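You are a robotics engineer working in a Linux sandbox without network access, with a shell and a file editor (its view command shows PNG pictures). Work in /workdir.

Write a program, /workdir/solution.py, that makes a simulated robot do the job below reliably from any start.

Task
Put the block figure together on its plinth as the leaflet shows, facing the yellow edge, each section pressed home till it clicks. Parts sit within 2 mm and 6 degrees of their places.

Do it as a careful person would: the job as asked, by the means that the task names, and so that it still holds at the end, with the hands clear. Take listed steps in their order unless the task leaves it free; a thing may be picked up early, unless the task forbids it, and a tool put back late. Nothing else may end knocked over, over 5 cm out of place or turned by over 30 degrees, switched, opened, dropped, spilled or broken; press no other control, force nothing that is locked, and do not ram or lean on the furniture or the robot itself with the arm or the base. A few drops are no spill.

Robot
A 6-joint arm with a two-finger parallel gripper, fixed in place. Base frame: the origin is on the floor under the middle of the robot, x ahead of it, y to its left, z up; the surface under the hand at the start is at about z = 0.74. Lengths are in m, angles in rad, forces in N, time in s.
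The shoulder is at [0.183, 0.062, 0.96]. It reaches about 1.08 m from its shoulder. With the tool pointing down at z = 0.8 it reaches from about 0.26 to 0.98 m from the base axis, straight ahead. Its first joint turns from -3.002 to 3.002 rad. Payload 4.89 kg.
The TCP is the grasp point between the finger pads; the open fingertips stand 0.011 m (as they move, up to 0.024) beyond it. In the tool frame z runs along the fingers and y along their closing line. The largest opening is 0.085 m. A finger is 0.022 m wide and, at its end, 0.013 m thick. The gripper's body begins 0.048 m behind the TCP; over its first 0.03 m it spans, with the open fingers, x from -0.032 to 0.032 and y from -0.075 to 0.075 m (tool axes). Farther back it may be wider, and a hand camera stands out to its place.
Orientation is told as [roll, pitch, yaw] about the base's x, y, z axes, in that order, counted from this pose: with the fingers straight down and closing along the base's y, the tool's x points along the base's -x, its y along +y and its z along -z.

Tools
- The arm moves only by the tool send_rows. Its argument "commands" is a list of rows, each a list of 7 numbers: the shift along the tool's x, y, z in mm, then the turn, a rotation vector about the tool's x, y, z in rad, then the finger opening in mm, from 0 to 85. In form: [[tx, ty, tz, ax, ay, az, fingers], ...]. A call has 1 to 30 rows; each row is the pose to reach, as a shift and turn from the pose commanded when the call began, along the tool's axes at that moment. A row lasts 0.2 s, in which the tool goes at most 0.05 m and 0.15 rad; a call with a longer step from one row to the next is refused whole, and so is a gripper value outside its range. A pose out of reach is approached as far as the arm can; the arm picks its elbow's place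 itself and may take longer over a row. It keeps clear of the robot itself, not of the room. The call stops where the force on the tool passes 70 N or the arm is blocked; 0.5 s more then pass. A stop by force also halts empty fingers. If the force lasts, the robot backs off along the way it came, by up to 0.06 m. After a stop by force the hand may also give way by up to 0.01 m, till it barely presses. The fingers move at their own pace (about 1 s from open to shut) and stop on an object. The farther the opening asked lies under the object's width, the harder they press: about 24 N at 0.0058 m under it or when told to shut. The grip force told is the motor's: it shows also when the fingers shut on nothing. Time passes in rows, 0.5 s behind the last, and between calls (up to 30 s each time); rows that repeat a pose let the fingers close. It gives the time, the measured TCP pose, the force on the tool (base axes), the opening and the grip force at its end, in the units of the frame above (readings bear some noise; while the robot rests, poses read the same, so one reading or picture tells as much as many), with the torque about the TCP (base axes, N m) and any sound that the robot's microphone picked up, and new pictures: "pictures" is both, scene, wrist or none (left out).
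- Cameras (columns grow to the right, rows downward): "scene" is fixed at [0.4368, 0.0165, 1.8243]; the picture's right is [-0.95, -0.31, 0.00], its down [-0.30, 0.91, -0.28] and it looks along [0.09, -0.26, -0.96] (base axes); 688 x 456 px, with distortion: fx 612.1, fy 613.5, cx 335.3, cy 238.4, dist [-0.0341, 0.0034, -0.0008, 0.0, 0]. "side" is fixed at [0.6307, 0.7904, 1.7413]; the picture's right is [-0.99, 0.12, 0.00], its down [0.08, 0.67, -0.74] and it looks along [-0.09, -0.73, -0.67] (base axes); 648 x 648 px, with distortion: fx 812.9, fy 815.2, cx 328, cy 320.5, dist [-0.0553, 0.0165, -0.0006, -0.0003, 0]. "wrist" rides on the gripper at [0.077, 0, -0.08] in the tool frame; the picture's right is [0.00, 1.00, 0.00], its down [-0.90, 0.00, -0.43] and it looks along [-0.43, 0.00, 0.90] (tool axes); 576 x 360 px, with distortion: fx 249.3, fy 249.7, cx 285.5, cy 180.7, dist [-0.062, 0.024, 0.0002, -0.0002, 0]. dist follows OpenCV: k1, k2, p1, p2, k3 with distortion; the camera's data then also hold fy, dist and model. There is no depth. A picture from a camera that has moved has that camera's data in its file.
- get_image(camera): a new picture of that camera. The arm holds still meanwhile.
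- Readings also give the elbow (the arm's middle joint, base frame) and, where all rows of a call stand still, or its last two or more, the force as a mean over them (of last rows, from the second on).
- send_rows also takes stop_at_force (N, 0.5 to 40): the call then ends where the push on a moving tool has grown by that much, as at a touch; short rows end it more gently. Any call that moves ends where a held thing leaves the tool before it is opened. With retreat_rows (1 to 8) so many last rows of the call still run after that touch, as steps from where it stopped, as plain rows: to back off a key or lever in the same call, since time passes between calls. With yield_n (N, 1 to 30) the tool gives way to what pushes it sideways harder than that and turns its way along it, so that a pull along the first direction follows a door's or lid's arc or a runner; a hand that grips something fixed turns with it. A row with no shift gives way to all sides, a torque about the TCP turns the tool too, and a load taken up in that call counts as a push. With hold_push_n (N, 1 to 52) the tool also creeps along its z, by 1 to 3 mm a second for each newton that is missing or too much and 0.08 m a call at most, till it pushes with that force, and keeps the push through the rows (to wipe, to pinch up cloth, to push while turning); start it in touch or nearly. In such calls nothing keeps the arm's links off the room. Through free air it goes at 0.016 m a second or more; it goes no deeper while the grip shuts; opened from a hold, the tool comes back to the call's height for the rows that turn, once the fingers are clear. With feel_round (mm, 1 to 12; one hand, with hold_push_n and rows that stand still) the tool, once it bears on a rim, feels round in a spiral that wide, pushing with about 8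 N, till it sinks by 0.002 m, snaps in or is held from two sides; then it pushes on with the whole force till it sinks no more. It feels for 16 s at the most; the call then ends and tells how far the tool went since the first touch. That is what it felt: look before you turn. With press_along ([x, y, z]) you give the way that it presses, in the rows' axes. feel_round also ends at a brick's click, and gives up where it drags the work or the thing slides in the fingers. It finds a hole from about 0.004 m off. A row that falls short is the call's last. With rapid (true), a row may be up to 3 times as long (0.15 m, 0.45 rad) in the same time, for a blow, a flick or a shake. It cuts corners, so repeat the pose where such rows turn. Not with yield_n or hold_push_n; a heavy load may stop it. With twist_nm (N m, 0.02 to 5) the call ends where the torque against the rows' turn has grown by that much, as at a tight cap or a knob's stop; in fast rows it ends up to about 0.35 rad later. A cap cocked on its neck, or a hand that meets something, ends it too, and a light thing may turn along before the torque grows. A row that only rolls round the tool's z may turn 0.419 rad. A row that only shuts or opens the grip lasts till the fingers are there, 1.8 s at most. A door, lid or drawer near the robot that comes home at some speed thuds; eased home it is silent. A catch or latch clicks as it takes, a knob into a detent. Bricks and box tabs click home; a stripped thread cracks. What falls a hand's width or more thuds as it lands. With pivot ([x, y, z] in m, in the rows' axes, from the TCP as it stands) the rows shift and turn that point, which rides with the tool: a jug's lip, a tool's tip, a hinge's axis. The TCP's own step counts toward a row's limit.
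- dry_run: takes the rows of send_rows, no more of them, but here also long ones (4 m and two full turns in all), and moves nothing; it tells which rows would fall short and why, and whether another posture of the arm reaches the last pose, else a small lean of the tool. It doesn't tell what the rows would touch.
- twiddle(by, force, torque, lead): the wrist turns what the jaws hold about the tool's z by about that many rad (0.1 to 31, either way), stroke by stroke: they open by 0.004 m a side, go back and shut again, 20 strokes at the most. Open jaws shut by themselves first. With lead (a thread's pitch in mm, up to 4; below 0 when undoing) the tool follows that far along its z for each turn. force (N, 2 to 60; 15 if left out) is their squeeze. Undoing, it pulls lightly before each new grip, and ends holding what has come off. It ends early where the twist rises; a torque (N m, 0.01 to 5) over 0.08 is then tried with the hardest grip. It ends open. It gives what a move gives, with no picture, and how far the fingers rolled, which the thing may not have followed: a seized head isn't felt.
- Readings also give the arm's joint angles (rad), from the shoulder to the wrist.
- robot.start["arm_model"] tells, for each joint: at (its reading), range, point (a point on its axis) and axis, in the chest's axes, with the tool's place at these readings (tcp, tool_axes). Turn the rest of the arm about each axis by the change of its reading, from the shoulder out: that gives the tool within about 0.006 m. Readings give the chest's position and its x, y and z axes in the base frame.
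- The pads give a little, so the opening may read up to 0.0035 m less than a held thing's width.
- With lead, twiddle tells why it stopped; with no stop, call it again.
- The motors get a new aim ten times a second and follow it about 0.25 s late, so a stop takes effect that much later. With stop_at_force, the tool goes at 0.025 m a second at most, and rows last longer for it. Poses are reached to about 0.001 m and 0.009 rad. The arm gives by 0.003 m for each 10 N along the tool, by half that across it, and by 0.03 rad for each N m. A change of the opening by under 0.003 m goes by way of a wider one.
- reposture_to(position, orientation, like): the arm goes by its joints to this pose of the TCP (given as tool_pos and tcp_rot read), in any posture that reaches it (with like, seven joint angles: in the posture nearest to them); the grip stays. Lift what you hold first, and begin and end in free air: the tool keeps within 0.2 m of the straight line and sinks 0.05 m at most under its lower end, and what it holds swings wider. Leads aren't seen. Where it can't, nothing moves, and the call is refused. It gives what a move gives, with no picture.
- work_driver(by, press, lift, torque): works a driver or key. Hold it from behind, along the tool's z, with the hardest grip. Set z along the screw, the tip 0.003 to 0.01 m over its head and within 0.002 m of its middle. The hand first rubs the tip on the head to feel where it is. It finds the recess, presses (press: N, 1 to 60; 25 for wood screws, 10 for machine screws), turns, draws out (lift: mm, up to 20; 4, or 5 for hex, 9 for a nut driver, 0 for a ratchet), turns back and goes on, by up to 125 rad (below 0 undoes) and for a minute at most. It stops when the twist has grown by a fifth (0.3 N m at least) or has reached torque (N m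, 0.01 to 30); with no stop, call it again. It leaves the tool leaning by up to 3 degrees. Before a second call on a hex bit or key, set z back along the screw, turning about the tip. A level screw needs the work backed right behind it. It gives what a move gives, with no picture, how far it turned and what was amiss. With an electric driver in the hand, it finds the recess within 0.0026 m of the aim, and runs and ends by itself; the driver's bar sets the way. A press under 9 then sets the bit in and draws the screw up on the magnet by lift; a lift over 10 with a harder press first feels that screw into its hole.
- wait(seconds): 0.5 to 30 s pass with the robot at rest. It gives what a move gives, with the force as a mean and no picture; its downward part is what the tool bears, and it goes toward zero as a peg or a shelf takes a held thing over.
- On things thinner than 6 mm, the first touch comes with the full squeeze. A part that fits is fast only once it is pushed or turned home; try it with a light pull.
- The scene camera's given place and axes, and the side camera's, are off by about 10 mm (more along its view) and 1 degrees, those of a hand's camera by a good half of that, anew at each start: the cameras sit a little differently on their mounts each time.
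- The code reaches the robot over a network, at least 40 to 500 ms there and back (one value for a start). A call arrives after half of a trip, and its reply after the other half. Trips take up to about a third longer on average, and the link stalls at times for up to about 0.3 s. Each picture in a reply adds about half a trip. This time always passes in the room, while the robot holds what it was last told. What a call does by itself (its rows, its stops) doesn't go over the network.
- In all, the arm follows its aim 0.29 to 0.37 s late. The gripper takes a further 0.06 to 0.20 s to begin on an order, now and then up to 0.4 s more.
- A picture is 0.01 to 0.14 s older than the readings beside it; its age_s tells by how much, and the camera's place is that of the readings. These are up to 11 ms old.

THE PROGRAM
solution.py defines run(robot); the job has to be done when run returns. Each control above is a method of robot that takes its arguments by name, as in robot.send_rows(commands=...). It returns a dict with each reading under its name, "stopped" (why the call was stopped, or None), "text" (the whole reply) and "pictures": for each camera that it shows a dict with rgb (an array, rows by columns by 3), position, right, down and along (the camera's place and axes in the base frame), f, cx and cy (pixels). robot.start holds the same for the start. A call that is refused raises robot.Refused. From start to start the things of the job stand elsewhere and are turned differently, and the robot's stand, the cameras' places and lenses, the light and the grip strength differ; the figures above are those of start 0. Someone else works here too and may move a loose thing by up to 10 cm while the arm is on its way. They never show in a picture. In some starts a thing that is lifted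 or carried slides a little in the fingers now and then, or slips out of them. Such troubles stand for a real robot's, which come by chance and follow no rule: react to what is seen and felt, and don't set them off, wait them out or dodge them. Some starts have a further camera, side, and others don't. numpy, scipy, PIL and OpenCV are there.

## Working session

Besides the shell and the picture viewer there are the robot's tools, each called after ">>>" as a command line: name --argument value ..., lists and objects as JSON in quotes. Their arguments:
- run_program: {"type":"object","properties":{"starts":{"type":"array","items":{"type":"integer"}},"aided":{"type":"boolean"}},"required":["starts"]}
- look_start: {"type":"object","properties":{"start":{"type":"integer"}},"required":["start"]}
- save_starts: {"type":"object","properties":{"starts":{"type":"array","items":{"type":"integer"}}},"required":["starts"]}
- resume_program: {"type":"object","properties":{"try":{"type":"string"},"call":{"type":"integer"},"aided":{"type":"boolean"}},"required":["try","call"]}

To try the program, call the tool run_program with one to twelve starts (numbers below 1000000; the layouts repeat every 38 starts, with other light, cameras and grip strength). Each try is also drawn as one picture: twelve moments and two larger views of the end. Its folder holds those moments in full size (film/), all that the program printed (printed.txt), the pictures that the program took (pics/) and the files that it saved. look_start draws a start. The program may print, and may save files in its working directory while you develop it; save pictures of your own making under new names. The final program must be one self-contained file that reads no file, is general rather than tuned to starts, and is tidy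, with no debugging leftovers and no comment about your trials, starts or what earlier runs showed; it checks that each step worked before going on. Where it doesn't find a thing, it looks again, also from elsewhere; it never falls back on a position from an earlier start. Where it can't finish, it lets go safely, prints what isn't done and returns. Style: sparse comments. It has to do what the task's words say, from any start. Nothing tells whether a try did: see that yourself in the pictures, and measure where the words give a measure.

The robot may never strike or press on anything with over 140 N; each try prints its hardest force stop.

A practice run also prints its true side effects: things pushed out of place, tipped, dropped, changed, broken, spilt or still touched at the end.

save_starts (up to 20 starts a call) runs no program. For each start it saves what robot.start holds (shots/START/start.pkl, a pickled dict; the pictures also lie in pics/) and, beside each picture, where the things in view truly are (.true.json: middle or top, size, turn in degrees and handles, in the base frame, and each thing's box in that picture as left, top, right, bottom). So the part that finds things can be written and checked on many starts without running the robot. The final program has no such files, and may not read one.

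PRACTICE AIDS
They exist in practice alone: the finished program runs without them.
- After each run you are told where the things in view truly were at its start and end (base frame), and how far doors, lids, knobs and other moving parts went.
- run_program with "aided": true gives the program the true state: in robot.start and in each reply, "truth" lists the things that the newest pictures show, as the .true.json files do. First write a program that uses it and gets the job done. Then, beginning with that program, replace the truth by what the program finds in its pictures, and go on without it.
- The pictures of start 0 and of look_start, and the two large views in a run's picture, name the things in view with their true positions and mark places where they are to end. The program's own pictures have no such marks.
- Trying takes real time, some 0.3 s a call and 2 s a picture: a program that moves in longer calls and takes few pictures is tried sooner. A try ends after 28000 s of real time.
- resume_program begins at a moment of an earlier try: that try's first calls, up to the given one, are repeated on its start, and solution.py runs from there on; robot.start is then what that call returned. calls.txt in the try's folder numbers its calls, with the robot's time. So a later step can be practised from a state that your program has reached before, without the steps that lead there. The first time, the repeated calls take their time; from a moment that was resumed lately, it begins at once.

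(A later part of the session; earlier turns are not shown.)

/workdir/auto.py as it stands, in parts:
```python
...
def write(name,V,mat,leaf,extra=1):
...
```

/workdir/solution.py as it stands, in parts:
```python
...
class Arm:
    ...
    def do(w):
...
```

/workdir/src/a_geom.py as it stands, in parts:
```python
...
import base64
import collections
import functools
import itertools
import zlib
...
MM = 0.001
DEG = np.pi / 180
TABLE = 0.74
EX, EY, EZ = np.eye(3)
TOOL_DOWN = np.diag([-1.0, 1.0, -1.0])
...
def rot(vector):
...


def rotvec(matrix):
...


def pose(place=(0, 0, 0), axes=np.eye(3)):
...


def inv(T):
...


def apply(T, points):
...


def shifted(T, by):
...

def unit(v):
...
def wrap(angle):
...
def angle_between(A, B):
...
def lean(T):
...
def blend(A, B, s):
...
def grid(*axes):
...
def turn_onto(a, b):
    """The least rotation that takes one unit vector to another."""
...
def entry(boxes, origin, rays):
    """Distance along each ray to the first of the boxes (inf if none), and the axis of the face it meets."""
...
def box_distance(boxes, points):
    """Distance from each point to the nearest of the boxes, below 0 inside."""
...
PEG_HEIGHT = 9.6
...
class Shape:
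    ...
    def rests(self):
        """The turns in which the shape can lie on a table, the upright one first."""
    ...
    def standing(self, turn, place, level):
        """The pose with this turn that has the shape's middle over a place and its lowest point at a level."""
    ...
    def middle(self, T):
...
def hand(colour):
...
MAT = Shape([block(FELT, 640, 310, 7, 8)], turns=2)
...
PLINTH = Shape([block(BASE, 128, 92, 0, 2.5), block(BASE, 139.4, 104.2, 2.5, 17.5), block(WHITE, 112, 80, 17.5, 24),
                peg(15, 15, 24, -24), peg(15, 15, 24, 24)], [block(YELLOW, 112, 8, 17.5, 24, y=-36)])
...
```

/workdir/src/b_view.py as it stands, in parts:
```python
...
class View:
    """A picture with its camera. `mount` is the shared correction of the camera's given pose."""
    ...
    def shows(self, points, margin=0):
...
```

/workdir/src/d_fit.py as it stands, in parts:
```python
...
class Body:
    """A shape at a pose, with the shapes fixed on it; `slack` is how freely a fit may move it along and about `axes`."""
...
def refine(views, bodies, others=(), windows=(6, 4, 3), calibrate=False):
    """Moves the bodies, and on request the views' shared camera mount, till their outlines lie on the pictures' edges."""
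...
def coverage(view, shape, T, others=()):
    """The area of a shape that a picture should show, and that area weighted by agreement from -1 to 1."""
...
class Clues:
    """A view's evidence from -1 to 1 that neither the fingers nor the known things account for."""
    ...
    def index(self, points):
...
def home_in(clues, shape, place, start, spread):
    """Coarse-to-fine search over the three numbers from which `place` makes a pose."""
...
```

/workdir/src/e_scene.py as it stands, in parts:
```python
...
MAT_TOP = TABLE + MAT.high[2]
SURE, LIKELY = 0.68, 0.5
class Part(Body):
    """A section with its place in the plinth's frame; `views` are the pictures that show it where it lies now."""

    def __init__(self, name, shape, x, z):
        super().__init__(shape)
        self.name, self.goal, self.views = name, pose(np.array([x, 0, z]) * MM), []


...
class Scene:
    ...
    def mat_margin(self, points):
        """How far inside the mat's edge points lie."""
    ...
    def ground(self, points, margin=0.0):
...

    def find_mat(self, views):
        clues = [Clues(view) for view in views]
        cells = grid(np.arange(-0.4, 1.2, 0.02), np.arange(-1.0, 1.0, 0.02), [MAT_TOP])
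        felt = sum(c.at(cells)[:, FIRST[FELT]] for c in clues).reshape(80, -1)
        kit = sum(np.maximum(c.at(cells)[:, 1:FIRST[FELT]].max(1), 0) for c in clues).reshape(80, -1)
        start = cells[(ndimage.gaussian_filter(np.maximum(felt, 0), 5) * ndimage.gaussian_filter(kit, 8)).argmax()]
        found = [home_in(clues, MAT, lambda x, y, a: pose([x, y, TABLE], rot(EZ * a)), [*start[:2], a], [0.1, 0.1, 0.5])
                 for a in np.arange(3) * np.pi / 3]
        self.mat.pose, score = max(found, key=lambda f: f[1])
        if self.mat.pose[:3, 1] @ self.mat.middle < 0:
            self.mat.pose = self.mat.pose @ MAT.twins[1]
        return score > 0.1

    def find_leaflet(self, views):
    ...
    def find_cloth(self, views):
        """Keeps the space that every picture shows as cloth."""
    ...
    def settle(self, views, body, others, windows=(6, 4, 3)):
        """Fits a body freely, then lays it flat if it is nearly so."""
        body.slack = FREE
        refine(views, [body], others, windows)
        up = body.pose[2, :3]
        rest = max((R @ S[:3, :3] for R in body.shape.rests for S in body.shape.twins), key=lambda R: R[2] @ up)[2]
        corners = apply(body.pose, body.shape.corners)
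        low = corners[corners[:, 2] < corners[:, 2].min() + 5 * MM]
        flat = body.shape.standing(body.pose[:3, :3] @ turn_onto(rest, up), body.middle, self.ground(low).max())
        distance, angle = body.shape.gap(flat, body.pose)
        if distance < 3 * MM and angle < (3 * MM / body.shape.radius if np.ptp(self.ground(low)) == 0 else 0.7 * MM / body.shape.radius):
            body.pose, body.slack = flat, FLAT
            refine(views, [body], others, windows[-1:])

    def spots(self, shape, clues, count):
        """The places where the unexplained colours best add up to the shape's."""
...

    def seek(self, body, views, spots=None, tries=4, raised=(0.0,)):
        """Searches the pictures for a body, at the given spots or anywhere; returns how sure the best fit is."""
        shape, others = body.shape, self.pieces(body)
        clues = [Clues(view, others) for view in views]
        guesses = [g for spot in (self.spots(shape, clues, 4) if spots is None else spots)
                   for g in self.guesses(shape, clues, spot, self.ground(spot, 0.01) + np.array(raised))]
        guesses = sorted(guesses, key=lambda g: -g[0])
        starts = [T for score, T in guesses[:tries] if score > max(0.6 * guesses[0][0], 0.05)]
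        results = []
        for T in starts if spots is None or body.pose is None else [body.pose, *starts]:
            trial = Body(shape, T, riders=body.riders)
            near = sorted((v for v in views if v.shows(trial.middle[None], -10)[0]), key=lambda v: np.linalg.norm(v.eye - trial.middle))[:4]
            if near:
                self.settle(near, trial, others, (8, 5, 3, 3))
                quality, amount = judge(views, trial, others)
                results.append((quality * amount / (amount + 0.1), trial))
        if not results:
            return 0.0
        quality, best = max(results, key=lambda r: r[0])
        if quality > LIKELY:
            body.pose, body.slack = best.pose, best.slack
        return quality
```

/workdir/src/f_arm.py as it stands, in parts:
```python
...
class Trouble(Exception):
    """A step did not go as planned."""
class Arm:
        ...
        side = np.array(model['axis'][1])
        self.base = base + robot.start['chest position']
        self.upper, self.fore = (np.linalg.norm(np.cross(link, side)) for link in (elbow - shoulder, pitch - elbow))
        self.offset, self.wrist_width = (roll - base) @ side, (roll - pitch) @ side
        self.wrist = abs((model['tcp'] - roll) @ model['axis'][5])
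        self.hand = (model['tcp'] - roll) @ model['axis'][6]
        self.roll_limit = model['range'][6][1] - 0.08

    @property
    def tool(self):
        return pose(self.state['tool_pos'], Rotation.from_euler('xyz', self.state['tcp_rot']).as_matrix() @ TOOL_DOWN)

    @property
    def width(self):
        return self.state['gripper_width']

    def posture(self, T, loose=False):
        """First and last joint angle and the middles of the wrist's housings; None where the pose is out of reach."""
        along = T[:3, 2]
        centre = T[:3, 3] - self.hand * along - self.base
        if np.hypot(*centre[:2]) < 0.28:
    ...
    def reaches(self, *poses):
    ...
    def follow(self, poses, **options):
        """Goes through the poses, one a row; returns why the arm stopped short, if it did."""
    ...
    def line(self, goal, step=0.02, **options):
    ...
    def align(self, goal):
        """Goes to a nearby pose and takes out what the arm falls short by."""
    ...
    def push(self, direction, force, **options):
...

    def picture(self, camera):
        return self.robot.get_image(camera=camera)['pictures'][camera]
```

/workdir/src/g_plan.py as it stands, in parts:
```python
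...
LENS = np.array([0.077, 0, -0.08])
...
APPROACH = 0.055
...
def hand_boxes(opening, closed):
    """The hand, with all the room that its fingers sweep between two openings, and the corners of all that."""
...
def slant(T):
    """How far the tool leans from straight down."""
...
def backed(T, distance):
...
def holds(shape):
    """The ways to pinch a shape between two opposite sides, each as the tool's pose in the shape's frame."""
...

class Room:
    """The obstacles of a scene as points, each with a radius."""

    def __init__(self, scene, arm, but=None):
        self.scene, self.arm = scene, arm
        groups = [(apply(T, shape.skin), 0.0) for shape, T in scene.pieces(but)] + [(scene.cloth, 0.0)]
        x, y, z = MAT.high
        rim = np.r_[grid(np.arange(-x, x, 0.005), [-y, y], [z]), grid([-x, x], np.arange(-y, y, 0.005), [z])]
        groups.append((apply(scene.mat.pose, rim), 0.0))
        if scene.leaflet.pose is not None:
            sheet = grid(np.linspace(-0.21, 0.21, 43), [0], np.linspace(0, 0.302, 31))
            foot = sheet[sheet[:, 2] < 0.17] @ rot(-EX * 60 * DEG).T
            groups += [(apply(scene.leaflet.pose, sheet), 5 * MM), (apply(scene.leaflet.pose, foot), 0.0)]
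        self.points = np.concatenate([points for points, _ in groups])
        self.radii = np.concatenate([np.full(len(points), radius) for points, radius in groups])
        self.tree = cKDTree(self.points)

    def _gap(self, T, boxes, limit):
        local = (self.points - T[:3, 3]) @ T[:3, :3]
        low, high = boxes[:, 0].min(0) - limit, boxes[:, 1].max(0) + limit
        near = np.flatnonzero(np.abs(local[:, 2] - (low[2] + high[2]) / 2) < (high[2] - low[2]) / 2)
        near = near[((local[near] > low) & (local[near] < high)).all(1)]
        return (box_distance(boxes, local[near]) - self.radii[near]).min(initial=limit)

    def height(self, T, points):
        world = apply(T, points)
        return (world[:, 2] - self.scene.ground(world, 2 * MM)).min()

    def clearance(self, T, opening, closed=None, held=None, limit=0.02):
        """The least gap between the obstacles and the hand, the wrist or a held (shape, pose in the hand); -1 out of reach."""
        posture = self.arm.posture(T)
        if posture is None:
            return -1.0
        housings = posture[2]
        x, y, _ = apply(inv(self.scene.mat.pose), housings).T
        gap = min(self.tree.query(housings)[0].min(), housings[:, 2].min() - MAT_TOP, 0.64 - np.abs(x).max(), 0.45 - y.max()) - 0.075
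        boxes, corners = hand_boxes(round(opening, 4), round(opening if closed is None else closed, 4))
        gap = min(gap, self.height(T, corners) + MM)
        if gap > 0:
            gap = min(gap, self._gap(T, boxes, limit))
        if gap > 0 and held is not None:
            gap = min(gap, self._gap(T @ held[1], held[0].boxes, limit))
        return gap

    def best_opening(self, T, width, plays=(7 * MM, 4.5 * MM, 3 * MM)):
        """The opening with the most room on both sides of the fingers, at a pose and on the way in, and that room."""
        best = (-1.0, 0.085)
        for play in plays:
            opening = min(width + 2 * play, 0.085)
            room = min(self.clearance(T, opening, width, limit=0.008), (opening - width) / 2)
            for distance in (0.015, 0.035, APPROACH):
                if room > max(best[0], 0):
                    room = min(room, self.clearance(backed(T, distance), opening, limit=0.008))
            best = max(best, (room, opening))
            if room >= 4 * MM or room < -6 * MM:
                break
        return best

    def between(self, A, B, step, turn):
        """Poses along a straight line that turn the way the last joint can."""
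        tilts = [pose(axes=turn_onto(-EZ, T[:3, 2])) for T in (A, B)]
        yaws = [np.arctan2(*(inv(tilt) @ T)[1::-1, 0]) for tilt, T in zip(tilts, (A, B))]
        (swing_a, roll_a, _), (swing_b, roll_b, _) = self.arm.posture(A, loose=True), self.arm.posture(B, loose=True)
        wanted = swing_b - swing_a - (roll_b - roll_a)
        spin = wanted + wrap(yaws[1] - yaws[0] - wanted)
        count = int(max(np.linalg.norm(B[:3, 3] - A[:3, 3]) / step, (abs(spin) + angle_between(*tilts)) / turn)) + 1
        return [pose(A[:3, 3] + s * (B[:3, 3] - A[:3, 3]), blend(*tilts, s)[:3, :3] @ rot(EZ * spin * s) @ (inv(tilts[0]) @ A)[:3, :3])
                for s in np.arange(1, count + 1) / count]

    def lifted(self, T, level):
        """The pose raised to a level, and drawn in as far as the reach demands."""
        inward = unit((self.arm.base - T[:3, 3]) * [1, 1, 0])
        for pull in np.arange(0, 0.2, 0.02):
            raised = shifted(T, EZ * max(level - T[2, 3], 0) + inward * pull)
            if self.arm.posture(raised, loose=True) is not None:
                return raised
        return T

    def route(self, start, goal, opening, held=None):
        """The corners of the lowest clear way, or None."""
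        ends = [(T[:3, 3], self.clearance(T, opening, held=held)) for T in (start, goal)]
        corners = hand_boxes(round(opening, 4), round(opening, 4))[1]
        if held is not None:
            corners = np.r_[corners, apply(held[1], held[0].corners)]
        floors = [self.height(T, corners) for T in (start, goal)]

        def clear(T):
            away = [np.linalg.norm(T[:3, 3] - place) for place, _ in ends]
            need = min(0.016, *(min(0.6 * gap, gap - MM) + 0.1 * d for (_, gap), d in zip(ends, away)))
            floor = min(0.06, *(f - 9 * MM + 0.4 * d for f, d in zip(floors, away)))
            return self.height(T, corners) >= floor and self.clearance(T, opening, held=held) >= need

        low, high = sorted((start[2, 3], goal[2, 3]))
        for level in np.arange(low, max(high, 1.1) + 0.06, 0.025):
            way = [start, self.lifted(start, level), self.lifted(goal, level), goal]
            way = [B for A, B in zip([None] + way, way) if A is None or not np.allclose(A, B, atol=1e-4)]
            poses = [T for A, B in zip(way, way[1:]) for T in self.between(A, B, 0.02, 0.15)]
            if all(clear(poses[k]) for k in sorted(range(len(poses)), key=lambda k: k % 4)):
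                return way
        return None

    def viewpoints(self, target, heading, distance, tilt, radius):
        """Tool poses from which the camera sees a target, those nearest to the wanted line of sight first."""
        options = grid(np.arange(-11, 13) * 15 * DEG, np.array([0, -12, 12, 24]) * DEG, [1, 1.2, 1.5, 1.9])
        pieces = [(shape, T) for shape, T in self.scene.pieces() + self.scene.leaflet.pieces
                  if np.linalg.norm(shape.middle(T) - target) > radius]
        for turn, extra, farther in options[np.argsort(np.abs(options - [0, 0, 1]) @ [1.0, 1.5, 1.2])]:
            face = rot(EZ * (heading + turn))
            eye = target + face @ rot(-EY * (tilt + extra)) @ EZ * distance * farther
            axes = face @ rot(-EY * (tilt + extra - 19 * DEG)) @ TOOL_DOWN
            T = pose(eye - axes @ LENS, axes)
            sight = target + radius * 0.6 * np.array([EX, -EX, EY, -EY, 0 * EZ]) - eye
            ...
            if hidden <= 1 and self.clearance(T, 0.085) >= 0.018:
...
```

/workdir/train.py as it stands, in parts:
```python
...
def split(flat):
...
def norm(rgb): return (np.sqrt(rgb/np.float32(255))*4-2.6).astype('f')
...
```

```bash
cd /workdir && python3 - <<'E'
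import re
p='src/g_plan.py'; s=open(p).read()
i=s.index('class Room:')
s=s[:i]+'''class Room:
    """The obstacles of a scene as points, each with a radius; `held` is a shape with its pose in the hand."""

    def __init__(self, scene, arm, but=None, held=None):
        self.scene, self.arm, self.held = scene, arm, held
        self.pieces = scene.pieces(but)
        groups = [(apply(T, shape.skin), 0.0) for shape, T in self.pieces] + [(scene.cloth, 0.0)]
        x, y, z = MAT.high
        rim = np.r_[grid(np.arange(-x, x, 0.005), [-y, y], [z]), grid([-x, x], np.arange(-y, y, 0.005), [z])]
        groups.append((apply(scene.mat.pose, rim), 0.0))
        if scene.leaflet.pose is not None:
            sheet = grid(np.linspace(-0.21, 0.21, 43), [0], np.linspace(0, 0.302, 31))
            foot = sheet[sheet[:, 2] < 0.17] @ rot(-EX * 60 * DEG).T
            groups += [(apply(scene.leaflet.pose, sheet), 5 * MM), (apply(scene.leaflet.pose, foot), 0.0)]
        self.points = np.concatenate([points for points, _ in groups])
        self.radii = np.concatenate([np.full(len(points), radius) for points, radius in groups])
        self.tree = cKDTree(self.points)

    def gap(self, T, boxes, limit):
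        local = (self.points - T[:3, 3]) @ T[:3, :3]
        low, high = boxes[:, 0].min(0) - limit, boxes[:, 1].max(0) + limit
        near = np.flatnonzero(np.abs(local[:, 2] - (low[2] + high[2]) / 2) < (high[2] - low[2]) / 2)
        near = near[((local[near] > low) & (local[near] < high)).all(1)]
        return (box_distance(boxes, local[near]) - self.radii[near]).min(initial=limit)

    def height(self, T, points):
        world = apply(T, points)
        return (world[:, 2] - self.scene.ground(world, 2 * MM)).min()

    def clearance(self, T, opening, closed=None, limit=0.02):
        """The least gap between the obstacles and the hand, the wrist or what is held; -1 out of reach."""
        posture = self.arm.posture(T, loose=True)
        if posture is None:
            return -1.0
        housings = posture[2]
        x, y, _ = apply(inv(self.scene.mat.pose), housings).T
        gap = min(self.tree.query(housings)[0].min(), housings[:, 2].min() - MAT_TOP, 0.64 - np.abs(x).max(), 0.45 - y.max()) - 0.075
        boxes, corners = hand_boxes(round(opening, 3), round(opening if closed is None else closed, 3))
        gap = min(gap, self.height(T, corners) + MM)
        if gap > 0:
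            gap = min(gap, self.gap(T, boxes, limit))
        if gap > 0 and self.held is not None:
            gap = min(gap, self.gap(T @ self.held[1], self.held[0].boxes, limit))
        return gap

    def hidden(self, eye, points, pieces):
        return sum((entry(shape.boxes, apply(inv(T), eye), (points - eye) @ T[:3, :3])[0] < 0.85).sum() for shape, T in pieces)

    def access(self, T, width):
        """The cost of opening and shutting the fingers at a pose, with the best opening; the cost is infinite if they don't fit."""
        if not self.arm.reaches(T, backed(T, APPROACH)):
            return np.inf, 0.085
        best = (-1.0, 0.085)
        for play in (7 * MM, 4.5 * MM, 3 * MM):
            opening = min(width + 2 * play, 0.085)
            room = min(self.clearance(T, opening, width, limit=0.008), (opening - width) / 2)
            for distance in (0.015, 0.035, APPROACH):
                if room > max(best[0], 0):
                    room = min(room, self.clearance(backed(T, distance), opening, limit=0.008))
            best = max(best, (room, opening))
            if room >= 4 * MM or room < -6 * MM:
                break
        if best[0] < 0.8 * MM:
            return np.inf, 0.085
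        blind = self.hidden(apply(backed(T, 0.03), LENS), T[None, :3, 3], self.pieces)
        return 4 * max(1 - best[0] / (5 * MM), 0) ** 2 + 0.05 * self.arm.posture(T)[1] ** 2 + 1.5 * min(blind, 1), best[1]

    def placing(self, grasp, width, targets):
        """The cost, target and opening with which a held shape is best left at one of the targets."""
        best = (np.inf, None, None)
        for target in targets:
            T = target @ inv(grasp)
            if self.height(T, hand_boxes(round(width, 3), round(width, 3))[1]) < 0:
                break
            cost, opening = self.access(T, width)
            if cost < best[0]:
                best = (cost, target, opening)
            if cost < 0.1:
                break
        return best

    def best_hold(self, part, targets, pick_slant, place_slant):
        """The cost, hold and opening with which a part is best taken to one of the targets, which all lean alike."""
        options, best = holds(part.shape), (np.inf, None, None)
        poses = np.array([hold.pose for hold in options])
        picks, places = (np.arccos(np.clip(-poses[:, :3, 2] @ T[2, :3], -1, 1)) for T in (part.pose, targets[0]))
        costs = np.array([hold.cost for hold in options]) + 1.2 * picks + 1.8 * places
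        for failed in part.failed:
            costs += 1.5 * np.exp(-np.linalg.norm(poses[:, :3, 3] - failed[:3, 3], axis=1) / 0.01 - np.abs(poses - failed)[:, :3, :3].max((1, 2)) / 0.5)
        costs[(picks > pick_slant) | (places > place_slant)] = np.inf
        for k in np.argsort(costs):
            if costs[k] >= best[0] - 0.05:
                break
            cost, opening = self.access(part.pose @ poses[k], options[k].width)
            if costs[k] + cost < best[0]:
                cost += costs[k] + self.placing(inv(poses[k]), options[k].width, targets)[0]
                if cost < best[0]:
                    best = (cost, options[k], opening)
        return best

    def free_poses(self, shape, rest, near):
        """Poses for a shape on the roomiest parts of the mat."""
        cells = apply(self.scene.mat.pose, grid(np.arange(-0.3, 0.3, 0.01), np.arange(-0.14, 0.14, 0.01), [MAT.high[2]]))
        cells = cells[self.scene.mat_margin(cells) > shape.radius + 5 * MM]
        space = cKDTree(self.points[self.points[:, 2] > MAT_TOP + 2 * MM, :2]).query(cells[:, :2])[0] - shape.radius
        reach = np.linalg.norm((cells - self.arm.base)[:, :2], axis=1)
        score = np.minimum(space, 0.06) - 0.05 * np.linalg.norm(cells - near, axis=1) - 0.12 * np.abs(reach - 0.56)
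        found = []
        for _ in range(3):
            spot = cells[score.argmax()]
            score[np.linalg.norm(cells - spot, axis=1) < 0.07] = -np.inf
            found += [shape.standing(rot(EZ * a) @ rest, spot, MAT_TOP) for a in np.arange(12) * 30 * DEG]
        return [T for T in found if self.gap(T, shape.boxes, 0.02) > 6 * MM]

    def between(self, A, B, step, turn):
        """Poses along a straight line that turn the way the last joint can."""
        tilts = [pose(axes=turn_onto(-EZ, T[:3, 2])) for T in (A, B)]
        yaws = [np.arctan2(*(inv(tilt) @ T)[1::-1, 0]) for tilt, T in zip(tilts, (A, B))]
        (swing_a, roll_a, _), (swing_b, roll_b, _) = self.arm.posture(A, loose=True), self.arm.posture(B, loose=True)
        wanted = swing_b - swing_a - (roll_b - roll_a)
        spin = wanted + wrap(yaws[1] - yaws[0] - wanted)
        count = int(max(np.linalg.norm(B[:3, 3] - A[:3, 3]) / step, (abs(spin) + angle_between(*tilts)) / turn)) + 1
        return [pose(A[:3, 3] + s * (B[:3, 3] - A[:3, 3]), blend(*tilts, s)[:3, :3] @ rot(EZ * spin * s) @ (inv(tilts[0]) @ A)[:3, :3])
                for s in np.arange(1, count + 1) / count]

    def lifted(self, T, level):
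        """The pose raised to a level, and drawn in as far as the reach demands."""
        inward = unit((self.arm.base - T[:3, 3]) * [1, 1, 0])
        for pull in np.arange(0, 0.2, 0.02):
            raised = shifted(T, EZ * max(level - T[2, 3], 0) + inward * pull)
            if self.arm.posture(raised, loose=True) is not None:
                return raised
        return T

    def route(self, start, goal, *openings):
        """The corners of the lowest clear way, or None."""
        ends = [(T[:3, 3], self.clearance(T, *openings)) for T in (start, goal)]
        if min(gap for _, gap in ends) == -1:
            return None
        corners = hand_boxes(round(openings[0], 3), round(openings[-1], 3))[1]
        if self.held is not None:
            corners = np.r_[corners, apply(self.held[1], self.held[0].corners)]
        floors = [self.height(T, corners) for T in (start, goal)]

        def clear(T):
            away = [np.linalg.norm(T[:3, 3] - place) for place, _ in ends]
            need = min(0.016, *(min(0.6 * gap, gap - MM) + 0.1 * d for (_, gap), d in zip(ends, away)))
            floor = min(0.06, *(f - 9 * MM + 0.4 * d for f, d in zip(floors, away)))
            return self.height(T, corners) >= floor and self.clearance(T, *openings) >= need

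        low, high = sorted((start[2, 3], goal[2, 3]))
        for level in np.arange(low, max(high, 1.1) + 0.06, 0.025):
            way = [start, self.lifted(start, level), self.lifted(goal, level), goal]
            way = [B for A, B in zip([None] + way, way) if A is None or not np.allclose(A, B, atol=1e-4)]
            poses = [T for A, B in zip(way, way[1:]) for T in self.between(A, B, 0.02, 0.15)]
            if all(clear(poses[k]) for k in sorted(range(len(poses)), key=lambda k: k % 4)):
                return way
        return None

    def viewpoints(self, target, heading, distance, tilt, radius):
        """Tool poses from which the camera sees a target, those nearest to the wanted line of sight first."""
        options = grid(np.arange(-11, 13) * 15 * DEG, np.array([0, -12, 12, 24]) * DEG, [1, 1.2, 1.5, 1.9])
        pieces = [(shape, T) for shape, T in self.pieces + self.scene.leaflet.pieces if np.linalg.norm(shape.middle(T) - target) > radius]
        for turn, extra, farther in options[np.argsort(np.abs(options - [0, 0, 1]) @ [1.0, 1.5, 1.2])]:
            face = rot(EZ * (heading + turn))
            eye = target + face @ rot(-EY * (tilt + extra)) @ EZ * distance * farther
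            axes = face @ rot(-EY * (tilt + extra - 19 * DEG)) @ TOOL_DOWN
            T = pose(eye - axes @ LENS, axes)
            marks = target + min(0.6 * radius, 0.03) * np.array([EX, -EX, EY, -EY, 0 * EZ])
            if self.arm.reaches(T) and self.hidden(eye, marks, pieces) <= 1 and self.clearance(T, 0.085) >= 0.018:
                yield T
'''
open(p,'w').write(s)

p='src/e_scene.py'; s=open(p).read()
s=s.replace('''    """A section with its place in the plinth's frame; `views` are the pictures that show it where it lies now."""
''','''    """A section with its place in the plinth's frame, and the holds on it that have failed."""
''').replace("self.name, self.goal, self.views = name, pose(np.array([x, 0, z]) * MM), []","self.name, self.goal, self.failed = name, pose(np.array([x, 0, z]) * MM), []")
s=s.replace('''        flat = body.shape.standing(body.pose[:3, :3] @ turn_onto(rest, up), body.middle, self.ground(low).max())
        distance, angle = body.shape.gap(flat, body.pose)
        if distance < 3 * MM and angle < (3 * MM / body.shape.radius if np.ptp(self.ground(low)) == 0 else 0.7 * MM / body.shape.radius):
''','''        flat = body.shape.standing(body.pose[:3, :3] @ turn_onto(rest, up), body.middle, self.ground(low).max())
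        on_edge = self.mat_margin(body.middle) < 8 * MM and self.mat_margin(low).max() > -2 * MM
        distance, angle = body.shape.gap(flat, body.pose)
        if distance < 3.5 * MM and angle * body.shape.radius < (0.7 if on_edge else 3) * MM:
''')
s=s.replace('''        """Searches the pictures for a body, at the given spots or anywhere; returns how sure the best fit is."""''','''        """Searches the pictures for a body, at given spots or anywhere; returns the best fit's quality and its lead."""''')
s=s.replace('''        if not results:
            return 0.0
        quality, best = max(results, key=lambda r: r[0])
        if quality > LIKELY:
            body.pose, body.slack = best.pose, best.slack
        return quality
''','''        quality, best = max(results, key=lambda r: r[0], default=(0.0, None))
        if quality > least:
            body.pose, body.slack = best.pose, best.slack
        return quality, quality - max((q for q, other in results if shape.gap(other.pose, best.pose)[1] > 30 * DEG), default=0.0)

    def take_stock(self, views):
        """Finds all loose parts afresh, the large and clear ones first, so that they are not taken for others."""
        for part in self.loose:
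            part.pose = None
        for least in (SURE, LIKELY):
            for part in self.loose:
                if part.pose is None:
                    self.seek(part, views, least=least)

    def agreement(self, view, shape, T, others):
        """How well one picture bears out a shape at a pose, from -1 to 1; 0 if it shows too little of it."""
        if np.linalg.norm(shape.middle(T) - view.eye) > 0.45 or not view.shows(shape.middle(T)[None], 10)[0]:
            return 0.0
        area, agreed = coverage(view, shape, T, others + self.leaflet.pieces)
        return agreed / area if area > 0.06 * shape.areas.sum() else 0.0
''').replace("tries=4, raised=(0.0,)):","raised=(0.0,), least=LIKELY):").replace("guesses[:tries]","guesses[:4]")
open(p,'w').write(s)

p='src/f_arm.py'; s=open(p).read()
s=s.replace('''    def picture(self, camera):''','''    @property
    def clicked(self):
        return 'snap' in self.heard or 'click' in self.heard

    def picture(self, camera):''')
open(p,'w').write(s)
E
cat > src/h_build.py <<'E'


# ---------------------------------------------------------------- the job

SURVEY = [(-0.34, -0.07, 60), (-0.34, 0.13, 25), (-0.12, 0.13, -25), (0.12, 0.13, 25),
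          (0.34, 0.13, -25), (0.34, -0.07, -60), (0.12, -0.09, -25), (-0.12, -0.09, 25)]
IN_HAND = np.array([3 * MM, 0.2 * MM, 3 * MM, 0.006, 0.08, 0.006])
HOVER = 0.014


def heading_of(way):
    return np.arctan2(way[1], way[0])


class Builder:
    def __init__(self, robot):
        self.arm, self.scene = Arm(robot), Scene()
        self.mount = np.eye(4)
        self.held = self.grasp = None
        self.doubted = set()

    # moving and looking

    @property
    def load(self):
        return [] if self.held is None else [(self.held.shape, self.arm.tool @ self.grasp)]

    def travel(self, goal, opening=0.085):
        """Goes to a pose by a clear way; False if there is none."""
        arm, empty = self.arm, self.held is None
        room = Room(self.scene, arm, held=None if empty else (self.held.shape, self.grasp))
        way = room.route(arm.tool, goal, arm.width, opening if empty else arm.width)
        if way is None:
            return False
        if empty:
            arm.opening = opening
        pace = (0.06, 0.3) if empty else (0.03, 0.13)
        if arm.follow([T for A, B in zip(way, way[1:]) for T in room.between(A, B, *pace) + [B]], rapid=empty):
            raise Trouble('the hand was stopped on its way')
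        return True

    def look(self):
        """Takes a picture, and notes which loose parts it shows to be gone from their places."""
        scene = self.scene
        view = View(self.arm.picture('wrist'), self.mount, self.arm.tool, self.arm.width)
        self.doubted |= {part for part in scene.loose if part.pose is not None
                         and scene.agreement(view, part.shape, part.pose, scene.pieces(part) + self.load) < -0.3}
        return view

    def outward(self, place):
        return heading_of(place - self.arm.base)

    def look_at(self, target, heading, distance, tilt=30 * DEG, radius=0.0):
        """A list with a picture of the target, empty if the hand can't get anywhere that shows it."""
        room = Room(self.scene, self.arm, held=None if self.held is None else (self.held.shape, self.grasp))
        for T in itertools.islice(room.viewpoints(target, heading, distance, tilt, radius), 8):
            if self.travel(T):
                return [self.look()]
        return []

    def survey(self, sense=1):
        mat = self.scene.mat.pose
        stops = [(apply(mat, np.array([x, y, 0.02])), heading_of(mat[:3, 1]) + sense * turn * DEG) for x, y, turn in SURVEY]
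        first = np.argmin([np.linalg.norm(target - self.arm.tool[:3, 3]) for target, _ in stops])
        return [view for stop in stops[first:] + stops[:first] for view in self.look_at(*stop, 0.3, 14 * DEG)]

    # finding things

    def explore(self):
        """Finds the mat, the plinth and the parts, and on them how the wrist camera really sits."""
        scene, figure = self.scene, self.scene.figure
        overview = View(self.arm.picture('scene'), np.eye(4))
        if not scene.find_mat([overview]) and not scene.find_mat([View(self.arm.picture('scene'), np.eye(4)), self.look()]):
            raise Trouble('the mat was not found')
        scene.find_leaflet([overview])
        views = self.survey()
        if scene.seek(figure, views, least=0.3)[0] < 0.3:
            views += self.survey(-1)
            if scene.seek(figure, views, least=0.2)[0] < 0.2:
                raise Trouble('the plinth was not found')
        for turn in (-85 * DEG, 0, 85 * DEG):
            views += self.look_at(figure.middle, self.outward(figure.middle) + turn, 0.19, radius=0.1)
        figure.slack = FLAT * [1, 1, 30, 10, 10, 1]
        refine(views, [figure, scene.mat], windows=(14, 10, 6, 4, 3), calibrate=True)
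        scene.seek(figure, views, [figure.middle])
        refine(views, [figure, scene.mat], windows=(4, 3), calibrate=True)
        scene.take_stock(views)
        refine(views, [figure, scene.mat] + [part for part in scene.loose if part.pose is not None], windows=(3, 3), calibrate=True)
        refine([overview], [Body(shape, T, FLAT * 1e-3) for shape, T in scene.pieces() + scene.mat.pieces], windows=(12, 8, 5, 3), calibrate=True)
        scene.find_leaflet(views + [overview])
        scene.find_cloth(views + [overview])
        for part in scene.loose:
            if part.pose is None:
                self.find_in(part, views)

    def find_in(self, part, views):
        """Searches the pictures for a part, then looks closely at whatever else in them might be it."""
        scene = self.scene
        part.pose = None
        if scene.seek(part, views, least=SURE)[0] > SURE:
            return True
        known = scene.pieces()
        for spot in scene.spots(part.shape, [Clues(view, known) for view in views], 3):
            close = [view for turn in (-0.7, 0.7) for view in self.look_at(spot, self.outward(spot) + turn, 0.18, 22 * DEG)]
            if scene.seek(part, close, [spot], scene.levels(spot))[0] > LIKELY:
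                return True
        return False

    def search(self, part):
        """Looks for a part around the place where it was last, then over the whole table."""
        near, part.pose = part.middle if part.pose is not None else None, None
        self.doubted.discard(part)
        if near is not None:
            near = np.r_[near[:2], MAT_TOP + 0.02]
            views = [view for turn in (-0.6, 0.6) for view in self.look_at(near, self.outward(near) + turn, 0.28, 14 * DEG)]
            if views and self.find_in(part, views):
                return
        for sense in (1, -1):
            views = self.survey(sense)
            self.track_figure(views)
            if sense < 0:
                self.scene.take_stock(views)
            if part.pose is not None or self.find_in(part, views):
                return
        raise Trouble(f'the {part.name} was not found')

    def track_figure(self, views):
        """Fits the figure to new pictures, and looks for it if it has been moved."""
        scene, figure = self.scene, self.scene.figure
        before, others = figure.pose, scene.pieces(figure) + self.load
        refine(views, [figure], others, (8, 5, 3, 3))
        if judge(views, figure, others)[0] > LIKELY:
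            return True
        figure.pose = before
        for turn in (0, 1.0, -1.0):
            views = self.look_at(figure.middle, self.outward(figure.middle) + turn, 0.38, 20 * DEG, 0.25)
            if views and max(scene.seek(figure, views, [figure.middle])[0], 0) > LIKELY or scene.seek(figure, views)[0] > LIKELY:
                return False
        raise Trouble('the figure was not found')

    def inspect(self, part):
        """Looks at a part from near by, from more sides if need be, till its pose is certain; returns the pictures."""
        scene, shape, views, quality = self.scene, part.shape, [], 0
        heading = heading_of(part.pose[:3, 1] + part.pose[:3, 2]) + 20 * DEG
        heading -= np.pi * round(wrap(heading - self.outward(part.middle)) / np.pi)
        side = -np.sign(wrap(heading - self.outward(part.middle)))
        for turn in (0, 75 * side, -75 * side, 150 * side):
            views += self.look_at(part.middle, heading + turn * DEG, 0.125 + 0.8 * shape.radius, 33 * DEG, shape.radius)
            quality, lead = scene.seek(part, views, [part.middle], scene.levels(part.middle), least=0.3)
            if views and quality < 0.3 or quality > SURE and lead > 0.03 and (part.slack is FLAT or len(views) > 1):
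                break
        if quality < LIKELY:
            self.doubted.add(part)
            raise Trouble(f'the {part.name} is not where it was')
        self.doubted.discard(part)
        return views

    def gauge(self):
        """Measures how the held part sits between the fingers; returns the picture."""
        arm, shape = self.arm, self.held.shape
        view, tool, others = self.look(), arm.tool, self.scene.pieces()
        if arm.width < 8 * MM:
            raise Trouble('the part has left the fingers')

        def fitted(T):
            body = Body(shape, T, IN_HAND, tool[:3, :3])
            refine([view], [body], others, (8, 5, 3, 3))
            return judge([view], body, others)[0], body.pose

        def slid(x, z, turn):
            return tool @ pose([x, 0, z], rot(EY * turn)) @ self.grasp

        best = fitted(tool @ self.grasp)
        if best[0] < SURE:
            T, _ = home_in([Clues(view)], shape, slid, [0, 0, 0], [0.008, 0.008, 0.5])
            best = max(best, fitted(T), key=lambda fit: fit[0])
        if best[0] > 0.35:
            self.grasp = inv(tool) @ best[1]
        return view

    # handling

    def seats(self, part):
        return [self.scene.figure.pose @ part.goal @ S for S in part.shape.twins]

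    def choose_hold(self, part, install):
        """A hold that takes the part straight to its seat, or else one that leaves it better placed on the mat."""
        room, shape = Room(self.scene, self.arm, but=part), part.shape
        plans = [room.best_hold(part, self.seats(part), 47 * DEG, 32 * DEG)] if install else []
        for rest in shape.rests:
            if min((plan[0] for plan in plans), default=np.inf) > 7 and (rest is shape.rests[0] or lean(rest) < lean(part.pose) - 0.5):
                targets = room.free_poses(shape, rest, part.middle)
                if targets:
                    cost, hold, opening = room.best_hold(part, targets, 62 * DEG, 62 * DEG)
                    plans.append((cost + 2 + 2 * lean(rest), hold, opening))
        return min(plans, key=lambda plan: plan[0], default=(np.inf, None, None))[1:]

    def pick(self, part, install):
        """Takes a part up; False if the fingers can't get at it."""
        arm, scene = self.arm, self.scene
        views = self.inspect(part)
        hold, opening = self.choose_hold(part, install)
        if hold is None:
            return False
        part.failed.append(hold.pose)
        if not self.travel(backed(part.pose @ hold.pose, APPROACH), opening):
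            raise Trouble('there is no clear way to the part')
        view, others = self.look(), scene.pieces(part)
        seen = Body(part.shape, part.pose, part.slack)
        refine([view], [seen], others)
        if judge([view], seen, others)[0] < LIKELY or part.shape.gap(seen.pose, part.pose)[0] > 4 * MM:
            raise Trouble(f'the {part.name} has moved')
        scene.settle(views + [view], part, others, (4, 3))
        grip = part.pose @ hold.pose
        arm.align(backed(grip, APPROACH - 0.005))
        arm.line(grip, 0.004, stop_at_force=6)
        if np.linalg.norm(arm.tool[:3, 3] - grip[:3, 3]) < 3.5 * MM:
            arm.grip(0)
        if arm.opening > 0 or abs(arm.width - hold.width) > 2.5 * MM:
            self.let_go(opening)
            raise Trouble(f'the fingers did not get the {part.name}')
        across = shifted(inv(arm.tool) @ grip, -EY * (inv(arm.tool) @ grip)[1, 3])
        self.held, self.grasp, part.pose, arm.heard = part, pose(across[:3, 3]) @ inv(hold.pose), None, ''
        if arm.line(shifted(arm.tool, EZ * 0.025), 0.01):
            raise Trouble(f'the {part.name} did not come up')
        return True

    def let_go(self, opening):
        arm = self.arm
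        if self.held is not None:
            self.held.pose, self.held = arm.tool @ self.grasp, None
        arm.grip(opening)
        arm.line(backed(arm.tool, APPROACH), 0.014)

    def seating(self, part):
        """The seat and the opening to leave the held part with, or None if this grasp won't do."""
        seats = [T for T in self.seats(part) if slant(T @ inv(self.grasp)) < 38 * DEG]
        cost, seat, opening = Room(self.scene, self.arm).placing(self.grasp, self.arm.width, seats)
        return None if seat is None else (inv(self.scene.figure.pose) @ seat, opening)

    def install(self, part):
        """Presses the held part home; False if it has to be gripped anew."""
        arm, figure = self.arm, self.scene.figure
        if self.seating(part) is None:
            return False
        seat, opening = self.seating(part)

        def over(height, aside=0.0):
            return figure.pose @ shifted(seat, np.array([aside * seat[0, 3], 0, height])) @ inv(self.grasp)

        for attempt in range(4):
            if not self.travel(over(0.026, 0.25)):
                return False
            before = over(0)
            if not self.track_figure([self.gauge()]) or np.linalg.norm(over(0)[:3, 3] - before[:3, 3]) > 6 * MM:
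                if self.seating(part) is None:
                    return False
                seat, opening = self.seating(part)
                continue
            if arm.line(over(0.02), 0.01):
                raise Trouble('the hand was stopped')
            arm.align(over(HOVER))
            arm.line(over(-2 * MM), 0.002, stop_at_force=5)
            if not arm.clicked and arm.width > 8 * MM:
                arm.push(-figure.pose[:3, 2], 20, feel_round=3)
            if arm.clicked:
                self.let_go(opening)
                return True
            arm.line(shifted(arm.tool, over(0.02)[2, 3] * EZ - arm.tool[2, 3] * EZ), 0.005)
            arm.line(over(0.026, 0.25), 0.01)
        return False

    def confirm(self, part):
        """Checks that the part sits in its seat, and from then on counts it to the figure."""
        scene, figure, views = self.scene, self.scene.figure, [self.look()]
        for turn in (0.6, -0.6, 2.0):
            self.track_figure(views)
            others = scene.pieces(part)
            if np.mean([scene.agreement(view, part.shape, figure.pose @ part.goal, others) for view in views] or [0]) > 0.3:
                figure.riders.append((part.shape, part.goal))
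                scene.loose.remove(part)
                self.doubted.discard(part)
                return
            place = apply(figure.pose @ part.goal, part.shape.centre)
            views = self.look_at(place, self.outward(place) + turn, 0.17, radius=0.06)
        raise Trouble(f'the {part.name} is not in its seat')

    def set_down(self):
        """Stands the held part on a free spot of the mat, as upright as this grasp allows."""
        arm, shape = self.arm, self.held.shape
        room = Room(self.scene, arm)
        self.gauge()
        for rest in [R @ S[:3, :3] for R in shape.rests for S in shape.twins]:
            targets = [T for T in room.free_poses(shape, rest, arm.tool[:3, 3]) if slant(T @ inv(self.grasp)) < 68 * DEG]
            _, target, opening = room.placing(self.grasp, arm.width, targets)
            if target is not None and self.travel(shifted(target @ inv(self.grasp), EZ * 0.03)):
                self.gauge()
                arm.line(shifted(target @ inv(self.grasp), EZ * 0.012), 0.01)
                arm.line(shifted(target @ inv(self.grasp), EZ * -0.005), 0.002, stop_at_force=3)
                break
        else:
            opening = min(arm.width + 0.012, 0.085)
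            arm.line(shifted(arm.tool, EZ * (TABLE - arm.tool[2, 3])), 0.004, stop_at_force=3)
        self.let_go(opening)

    def recover(self):
        """Leaves the hand empty after a step has gone wrong."""
        for _ in range(3):
            if self.held is not None and self.arm.width < 8 * MM:
                self.doubted.add(self.held)
                self.held.pose, self.held = self.held.shape.standing(np.eye(3), self.arm.tool[:3, 3], MAT_TOP), None
            if self.held is None:
                return
            with contextlib.suppress(Trouble):
                self.set_down()

    def make_room(self, part):
        """Moves the nearest loose part that can be moved out of another one's way."""
        others = [other for other in self.scene.loose if other is not part and other.pose is not None]
        for other in sorted(others, key=lambda other: np.linalg.norm(other.middle - part.middle) - other.shape.radius)[:3]:
            if self.pick(other, False):
                return self.set_down()

    def add(self, part):
        for attempt in range(10):
            try:
                for lost in [other for other in self.scene.loose if other in self.doubted or other is part and part.pose is None]:
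                    self.search(lost)
                if not self.pick(part, True):
                    self.make_room(part)
                elif self.install(part):
                    return self.confirm(part)
                else:
                    self.set_down()
            except Trouble as trouble:
                print(f'{part.name}: {trouble}')
                self.recover()
        raise Trouble(f'the {part.name} could not be fitted')

    def withdraw(self):
        self.recover()
        tool = self.arm.tool
        if self.scene.mat.pose is not None:
            self.travel(Room(self.scene, self.arm).lifted(tool, max(tool[2, 3], 1.08)))


def run(robot):
    builder = Builder(robot)
    try:
        builder.explore()
        for step in builder.scene.steps:
            for part in step:
                builder.add(part)
    except (Trouble, robot.Refused) as trouble:
        print(f'Stopped: {trouble}')
    with contextlib.suppress(Trouble, robot.Refused):
        builder.withdraw()
    left = [part.name for step in builder.scene.steps for part in step if part in builder.scene.loose]
    print('Not fitted: ' + ', '.join(left) if left else 'The figure is complete.')
E
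python3 - <<'E'
p='/workdir/src/a_geom.py'; s=open(p).read()
s=s.replace("import collections\n","import collections\nimport contextlib\n"); open(p,'w').write(s)
p='/workdir/src/e_scene.py'; s=open(p).read()
s=s.replace('''    def find_mat(self, views):''','''    def levels(self, place):
        """The heights over the ground at which a part may rest at a place."""
        x, y, _ = np.abs(apply(inv(self.figure.pose), place))
        tops = [T[2, 3] + shape.high[2] - PEG_HEIGHT * MM for shape, T in self.figure.pieces[:1] + self.figure.pieces[1:][-1:]]
        return [0.0] + [top - MAT_TOP for top in tops if x < 0.085 and y < 0.06]

    def find_mat(self, views):''')
open(p,'w').write(s)
E
cat > shim.py <<'E'


# ---- development only
import pickle, time, traceback
_LOG=[]; _F=open('trace.txt','w'); _T0=time.process_time(); _depth=[0]; _truth=[None]
_NAMES={'left ear':'figure ear','right ear':'figure ear','white hand':'white figure hand','red hand':'red figure hand'}
def _p(*a): print('  '*_depth[0]+' '.join(str(x) for x in a),file=_F,flush=True)
def _err(name,shape,T):
    if _truth[0] is None or T is None: return ''
    c=[x for x in _truth[0] if x['name']==_NAMES.get(name,name)]
    if not c: return 'no truth'
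    m=shape.middle(T)
    if shape is PLINTH: m=m-T[:3,1]*.0005
    x=min(c,key=lambda x:np.linalg.norm(x['centre']-m))
    yaw=min((wrap(np.arctan2((T@S)[1,0],(T@S)[0,0])-x['yaw']*DEG)/DEG for S in shape.twins),key=abs)
    d=(m-x['centre'])/MM
    return f"{'!!' if np.linalg.norm(d)>3 or (abs(yaw)>5 and x['tilt']<45) or abs(lean(T)/DEG-x['tilt'])>5 else ''}err {d.round(1)} yaw {yaw:.1f} tilt {lean(T)/DEG:.1f}/{x['tilt']}"
class _Proxy:
    def __init__(s,r): s._r=r; s.start=r.start; s.Refused=r.Refused; s.b=None; _truth[0]=r.start.get('truth')
    def __getattr__(s,n): return getattr(s._r,n)
    def send_rows(s,**k):
        r=s._r.send_rows(**k); o={a:b for a,b in k.items() if a!='commands'}
        if 'stop_at_force' in o or 'hold_push_n' in o or r['stopped'] or r.get('heard'):
            _p('rows',len(k['commands']),list(o),'t',r['t'],str(r['stopped'])[:70],r.get('heard',''),r['ft_force'],'w',r['gripper_width'],r.get('the tool went since the first touch',''))
        return r
    def get_image(s,camera):
        r=s._r.get_image(camera=camera); b=s.b
        if not _LOG: _p(list(r))
        _truth[0]=r.get('truth')
        if camera=='wrist':
            c=dict(r['pictures'][camera]); st=r if 'tool_pos' in r else b.arm.state
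            c.update(tag='',tool_pos=st['tool_pos'],tcp_rot=st['tcp_rot'],gw=st['gripper_width'],truth=r.get('truth'),mount=b.mount.copy(),held=b.held and b.held.name,grasp=b.grasp,
                     belief=[(p.name,p.pose) for p in b.scene.loose]+[('figure plinth',b.scene.figure.pose)],done=len(b.scene.figure.riders),mat=b.scene.mat.pose,leaflet=b.scene.leaflet.pose,prev=(b.arm.state['tool_pos'],b.arm.state['tcp_rot']))
            _LOG.append(c); _p('pic',len(_LOG)-1)
        return r
def _wrap(cls,name,after=None):
    f=getattr(cls,name)
    def g(self,*a,**k):
        head=[getattr(x,'name','') for x in a[:1]]
        if cls is Builder: _p('>',name,*head,'t',self.arm.state['t'],'cpu',round(time.process_time()-_T0))
        _depth[0]+=1
        try:
            r=f(self,*a,**k)
            if after: after(self,r,*a,**k)
            return r
        except Trouble as e: _p('TROUBLE',e); raise
        finally: _depth[0]-=1
    setattr(cls,name,g)
def _explored(b,r):
    _p('mount',(b.mount[:3,3]/MM).round(1),(rotvec(b.mount)/DEG).round(2),'cloth',len(b.scene.cloth))
    for p in b.scene.loose: _p(p.name,p.pose is not None,_err(p.name,p.shape,p.pose))
def _hold(b,r,part,install):
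    if r[0] is None: return _p('NO HOLD')
    T=part.pose@r[0].pose; _p('hold',(r[0].pose[:3,3]/MM).round(0),r[0].pose[:3,2].round(2),'cam',r[0].pose[:3,0].round(1),'w',round(r[0].width/MM),'open',round(r[1]/MM),'slant',round(slant(T)/DEG),'cost',round(r[0].cost,2))
_wrap(Builder,'explore',_explored); _wrap(Builder,'choose_hold',_hold)
_wrap(Builder,'gauge',lambda b,r:_p('grasp',(b.grasp[:3,3]/MM).round(1),_err(b.held.name,b.held.shape,b.arm.tool@b.grasp)))
_wrap(Builder,'track_figure',lambda b,r,v:_p(r,_err('figure plinth',PLINTH,b.scene.figure.pose)))
_wrap(Builder,'travel',lambda b,r,goal,*a:_p('ok' if r else 'NO WAY',((b.arm.tool[:3,3]-goal[:3,3])/MM).round(1),round(angle_between(goal,b.arm.tool),3)))
for _n in 'add pick install confirm set_down recover make_room search find_in inspect survey withdraw let_go'.split(): _wrap(Builder,_n)
_wrap(Scene,'seek',lambda s,r,body,*a,**k:_p('seek',getattr(body,'name','figure'),np.round(r,2),'flat' if body.slack is FLAT else 'free',_err(getattr(body,'name','figure plinth'),body.shape,body.pose)))
_wrap(Arm,'align',lambda a,r,goal:_p('align',((a.tool[:3,3]-goal[:3,3])/MM).round(1),round(angle_between(goal,a.tool),3),'t',a.state['t']))
_judge=judge
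def judge(views,body,others=()):
    r=_judge(views,body,others)
    if sys._getframe(1).f_code.co_name!='seek': _p('judge',np.round(r,2))
    return r
_agree=Scene.agreement
def _ag(s,view,shape,T,others):
    r=_agree(s,view,shape,T,others)
    if r<-.1 or sys._getframe(1).f_code.co_name=='confirm': _p('agreement',round(r,2),[p.name for p in s.loose if p.pose is T])
    return r
Scene.agreement=_ag
import sys
_run=run; _init=Builder.__init__
def _i(s,robot): _init(s,robot); robot.b=s
Builder.__init__=_i
def run(robot):
    px=_Proxy(robot); t=time.time()
    try: _run(px)
    except Exception: traceback.print_exc(); _p(traceback.format_exc())
    for c in _LOG: c['rgb']=cv2.imencode('.png',c['rgb'])[1]
    pickle.dump(_LOG,open('log.pkl','wb')); print('t',px.b.arm.state['t'],'cpu',round(time.process_time()-_T0),'pics',len(_LOG))
E
cat > build.py <<'E'
import glob,sys
s=''.join(open(f).read() for f in sorted(glob.glob('/workdir/src/[a-w]_*.py')))+open('/workdir/src/x_weights.py').read()
if len(sys.argv)>1: s+=open('/workdir/shim.py').read()
for f in sys.argv[2:]: s+=open(f).read()
open('/workdir/solution.py','w').write(s); compile(s,'solution.py','exec'); print(len(s))
E
head -c 600 src/x_weights.py; python3 build.py dev; tail -2 tr2.log
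```

```text
# ---------------------------------------------------------------- the pixel classifier: rows, columns and step of each layer

LAYERS = [(109, 24, 0.013), (217, 24, 0.0206), (97, 32, 0.0193), (289, 32, 0.0185), (129, 32, 0.0168),
          (289, 32, 0.0173), (129, 32, 0.0162), (289, 32, 0.0159), (289, 32, 0.0129), (289, 24, 0.0129),
          (217, 24, 0.0194), (25, 20, 0.0973)]
WEIGHTS = (
    'cmV|A*OG17av<2b`;<%Uy(8kN%)9~@g#xMy?52?{KC~JCfd9-VzEBz2&9){=bOE?3GtW5@vBg?zYIo-t!7UR$yKBQ8a(VhMfBVZH3aCELSANf*Cx~S'
    'V;XD22m;XaUxm;Ig%_)vockj=-hvl4pp%-5%{&=o&@N#cp+-<>sI@RCp+2z0d1M>!-zdPT59iHUh{p137086
3465 465 0.2345
4469 600 0.2352
```

>>> run_program --starts '[36]' --aided true

```text
start 36: the program ran to its end; ended at 1186 s after 562 calls; force stops 0; side effects: none; picture: runs/009_start36/film.png
truly, at the start (base frame, m): figure plinth middle [0.541, -0.357, 0.765], turned -135.0 degrees; white-booted leg middle [0.644, -0.183, 0.771], turned 125.0 degrees; red-booted leg middle [0.404, -0.492, 0.771], turned 166.0 degrees; hip section middle [0.379, -0.611, 0.762], turned -73.0 degrees; belly section middle [0.828, -0.113, 0.754], turned 46.0 degrees; chest section middle [0.641, -0.458, 0.765], turned 76.0 degrees; neck section middle [0.482, -0.655, 0.762], turned -153.0 degrees; snout section middle [0.468, -0.546, 0.762], turned -40.0 degrees; brow section middle [0.846, -0.245, 0.765], turned 25.0 degrees; little crown middle [0.79, -0.388, 0.76], turned 78.0 degrees; figure ear middle [0.709, -0.363, 0.76], turned 158.0 degrees; figure ear middle [0.552, -0.554, 0.76], turned -168.0 degrees; white-sleeved arm middle [0.498, -0.482, 0.774], turned -140.0 degrees; red-sleeved arm middle [0.784, -0.016, 0.766], turned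 164.0 degrees; white figure hand middle [0.772, -0.215, 0.763], turned -179.0 degrees; red figure hand middle [0.377, -0.407, 0.763], turned 69.0 degrees
truly, at the end (base frame, m): figure plinth middle [0.541, -0.357, 0.765], turned -135.0 degrees; white-booted leg middle [0.552, -0.334, 0.795], turned -136.0 degrees; red-booted leg middle [0.518, -0.368, 0.795], turned -135.0 degrees; hip section middle [0.54, -0.357, 0.822], turned -135.0 degrees; belly section middle [0.916, -0.185, 0.754], turned 9.0 degrees; chest section middle [0.641, -0.458, 0.765], turned 76.0 degrees; neck section middle [0.482, -0.655, 0.762], turned -153.0 degrees; snout section middle [0.468, -0.546, 0.762], turned -40.0 degrees; brow section middle [0.848, -0.256, 0.765], turned 7.0 degrees; little crown middle [0.79, -0.388, 0.76], turned 78.0 degrees; figure ear middle [0.709, -0.363, 0.76], turned 158.0 degrees; figure ear middle [0.552, -0.554, 0.76], turned -168.0 degrees; white-sleeved arm middle [0.498, -0.483, 0.774], turned -140.0 degrees; red-sleeved arm middle [0.784, -0.016, 0.766], turned 164.0 degrees; white figure hand middle [0.772, -0.215, 0.763], turned -179.0 degrees; red figure hand middle [0.377, -0.407, 0.763], turned 69.0 degrees
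red-booted leg: the red-booted leg is not where it was
hip section: the figure was not found
hip section: the hip section has moved
hip section: the hip section has moved
hip section: the hip section has moved
hip section: the hip section has moved
belly section: the hand was stopped on its way
belly section: the belly section was not found
belly section: the figure was not found
belly section: the belly section was not found
belly section: the belly section was not found
belly section: the belly section was not found
belly section: the belly section was not found
belly section: the belly section was not found
belly section: the figure was not found
belly section: the belly section was not found
Stopped: the belly section could not be fitted
Not fitted: belly section, chest section, neck section, snout section, brow section, left ear, right ear, little crown, white-sleeved arm, red-sleeved arm, white hand, red hand
t 1186.2 cpu 451 pics 249
```

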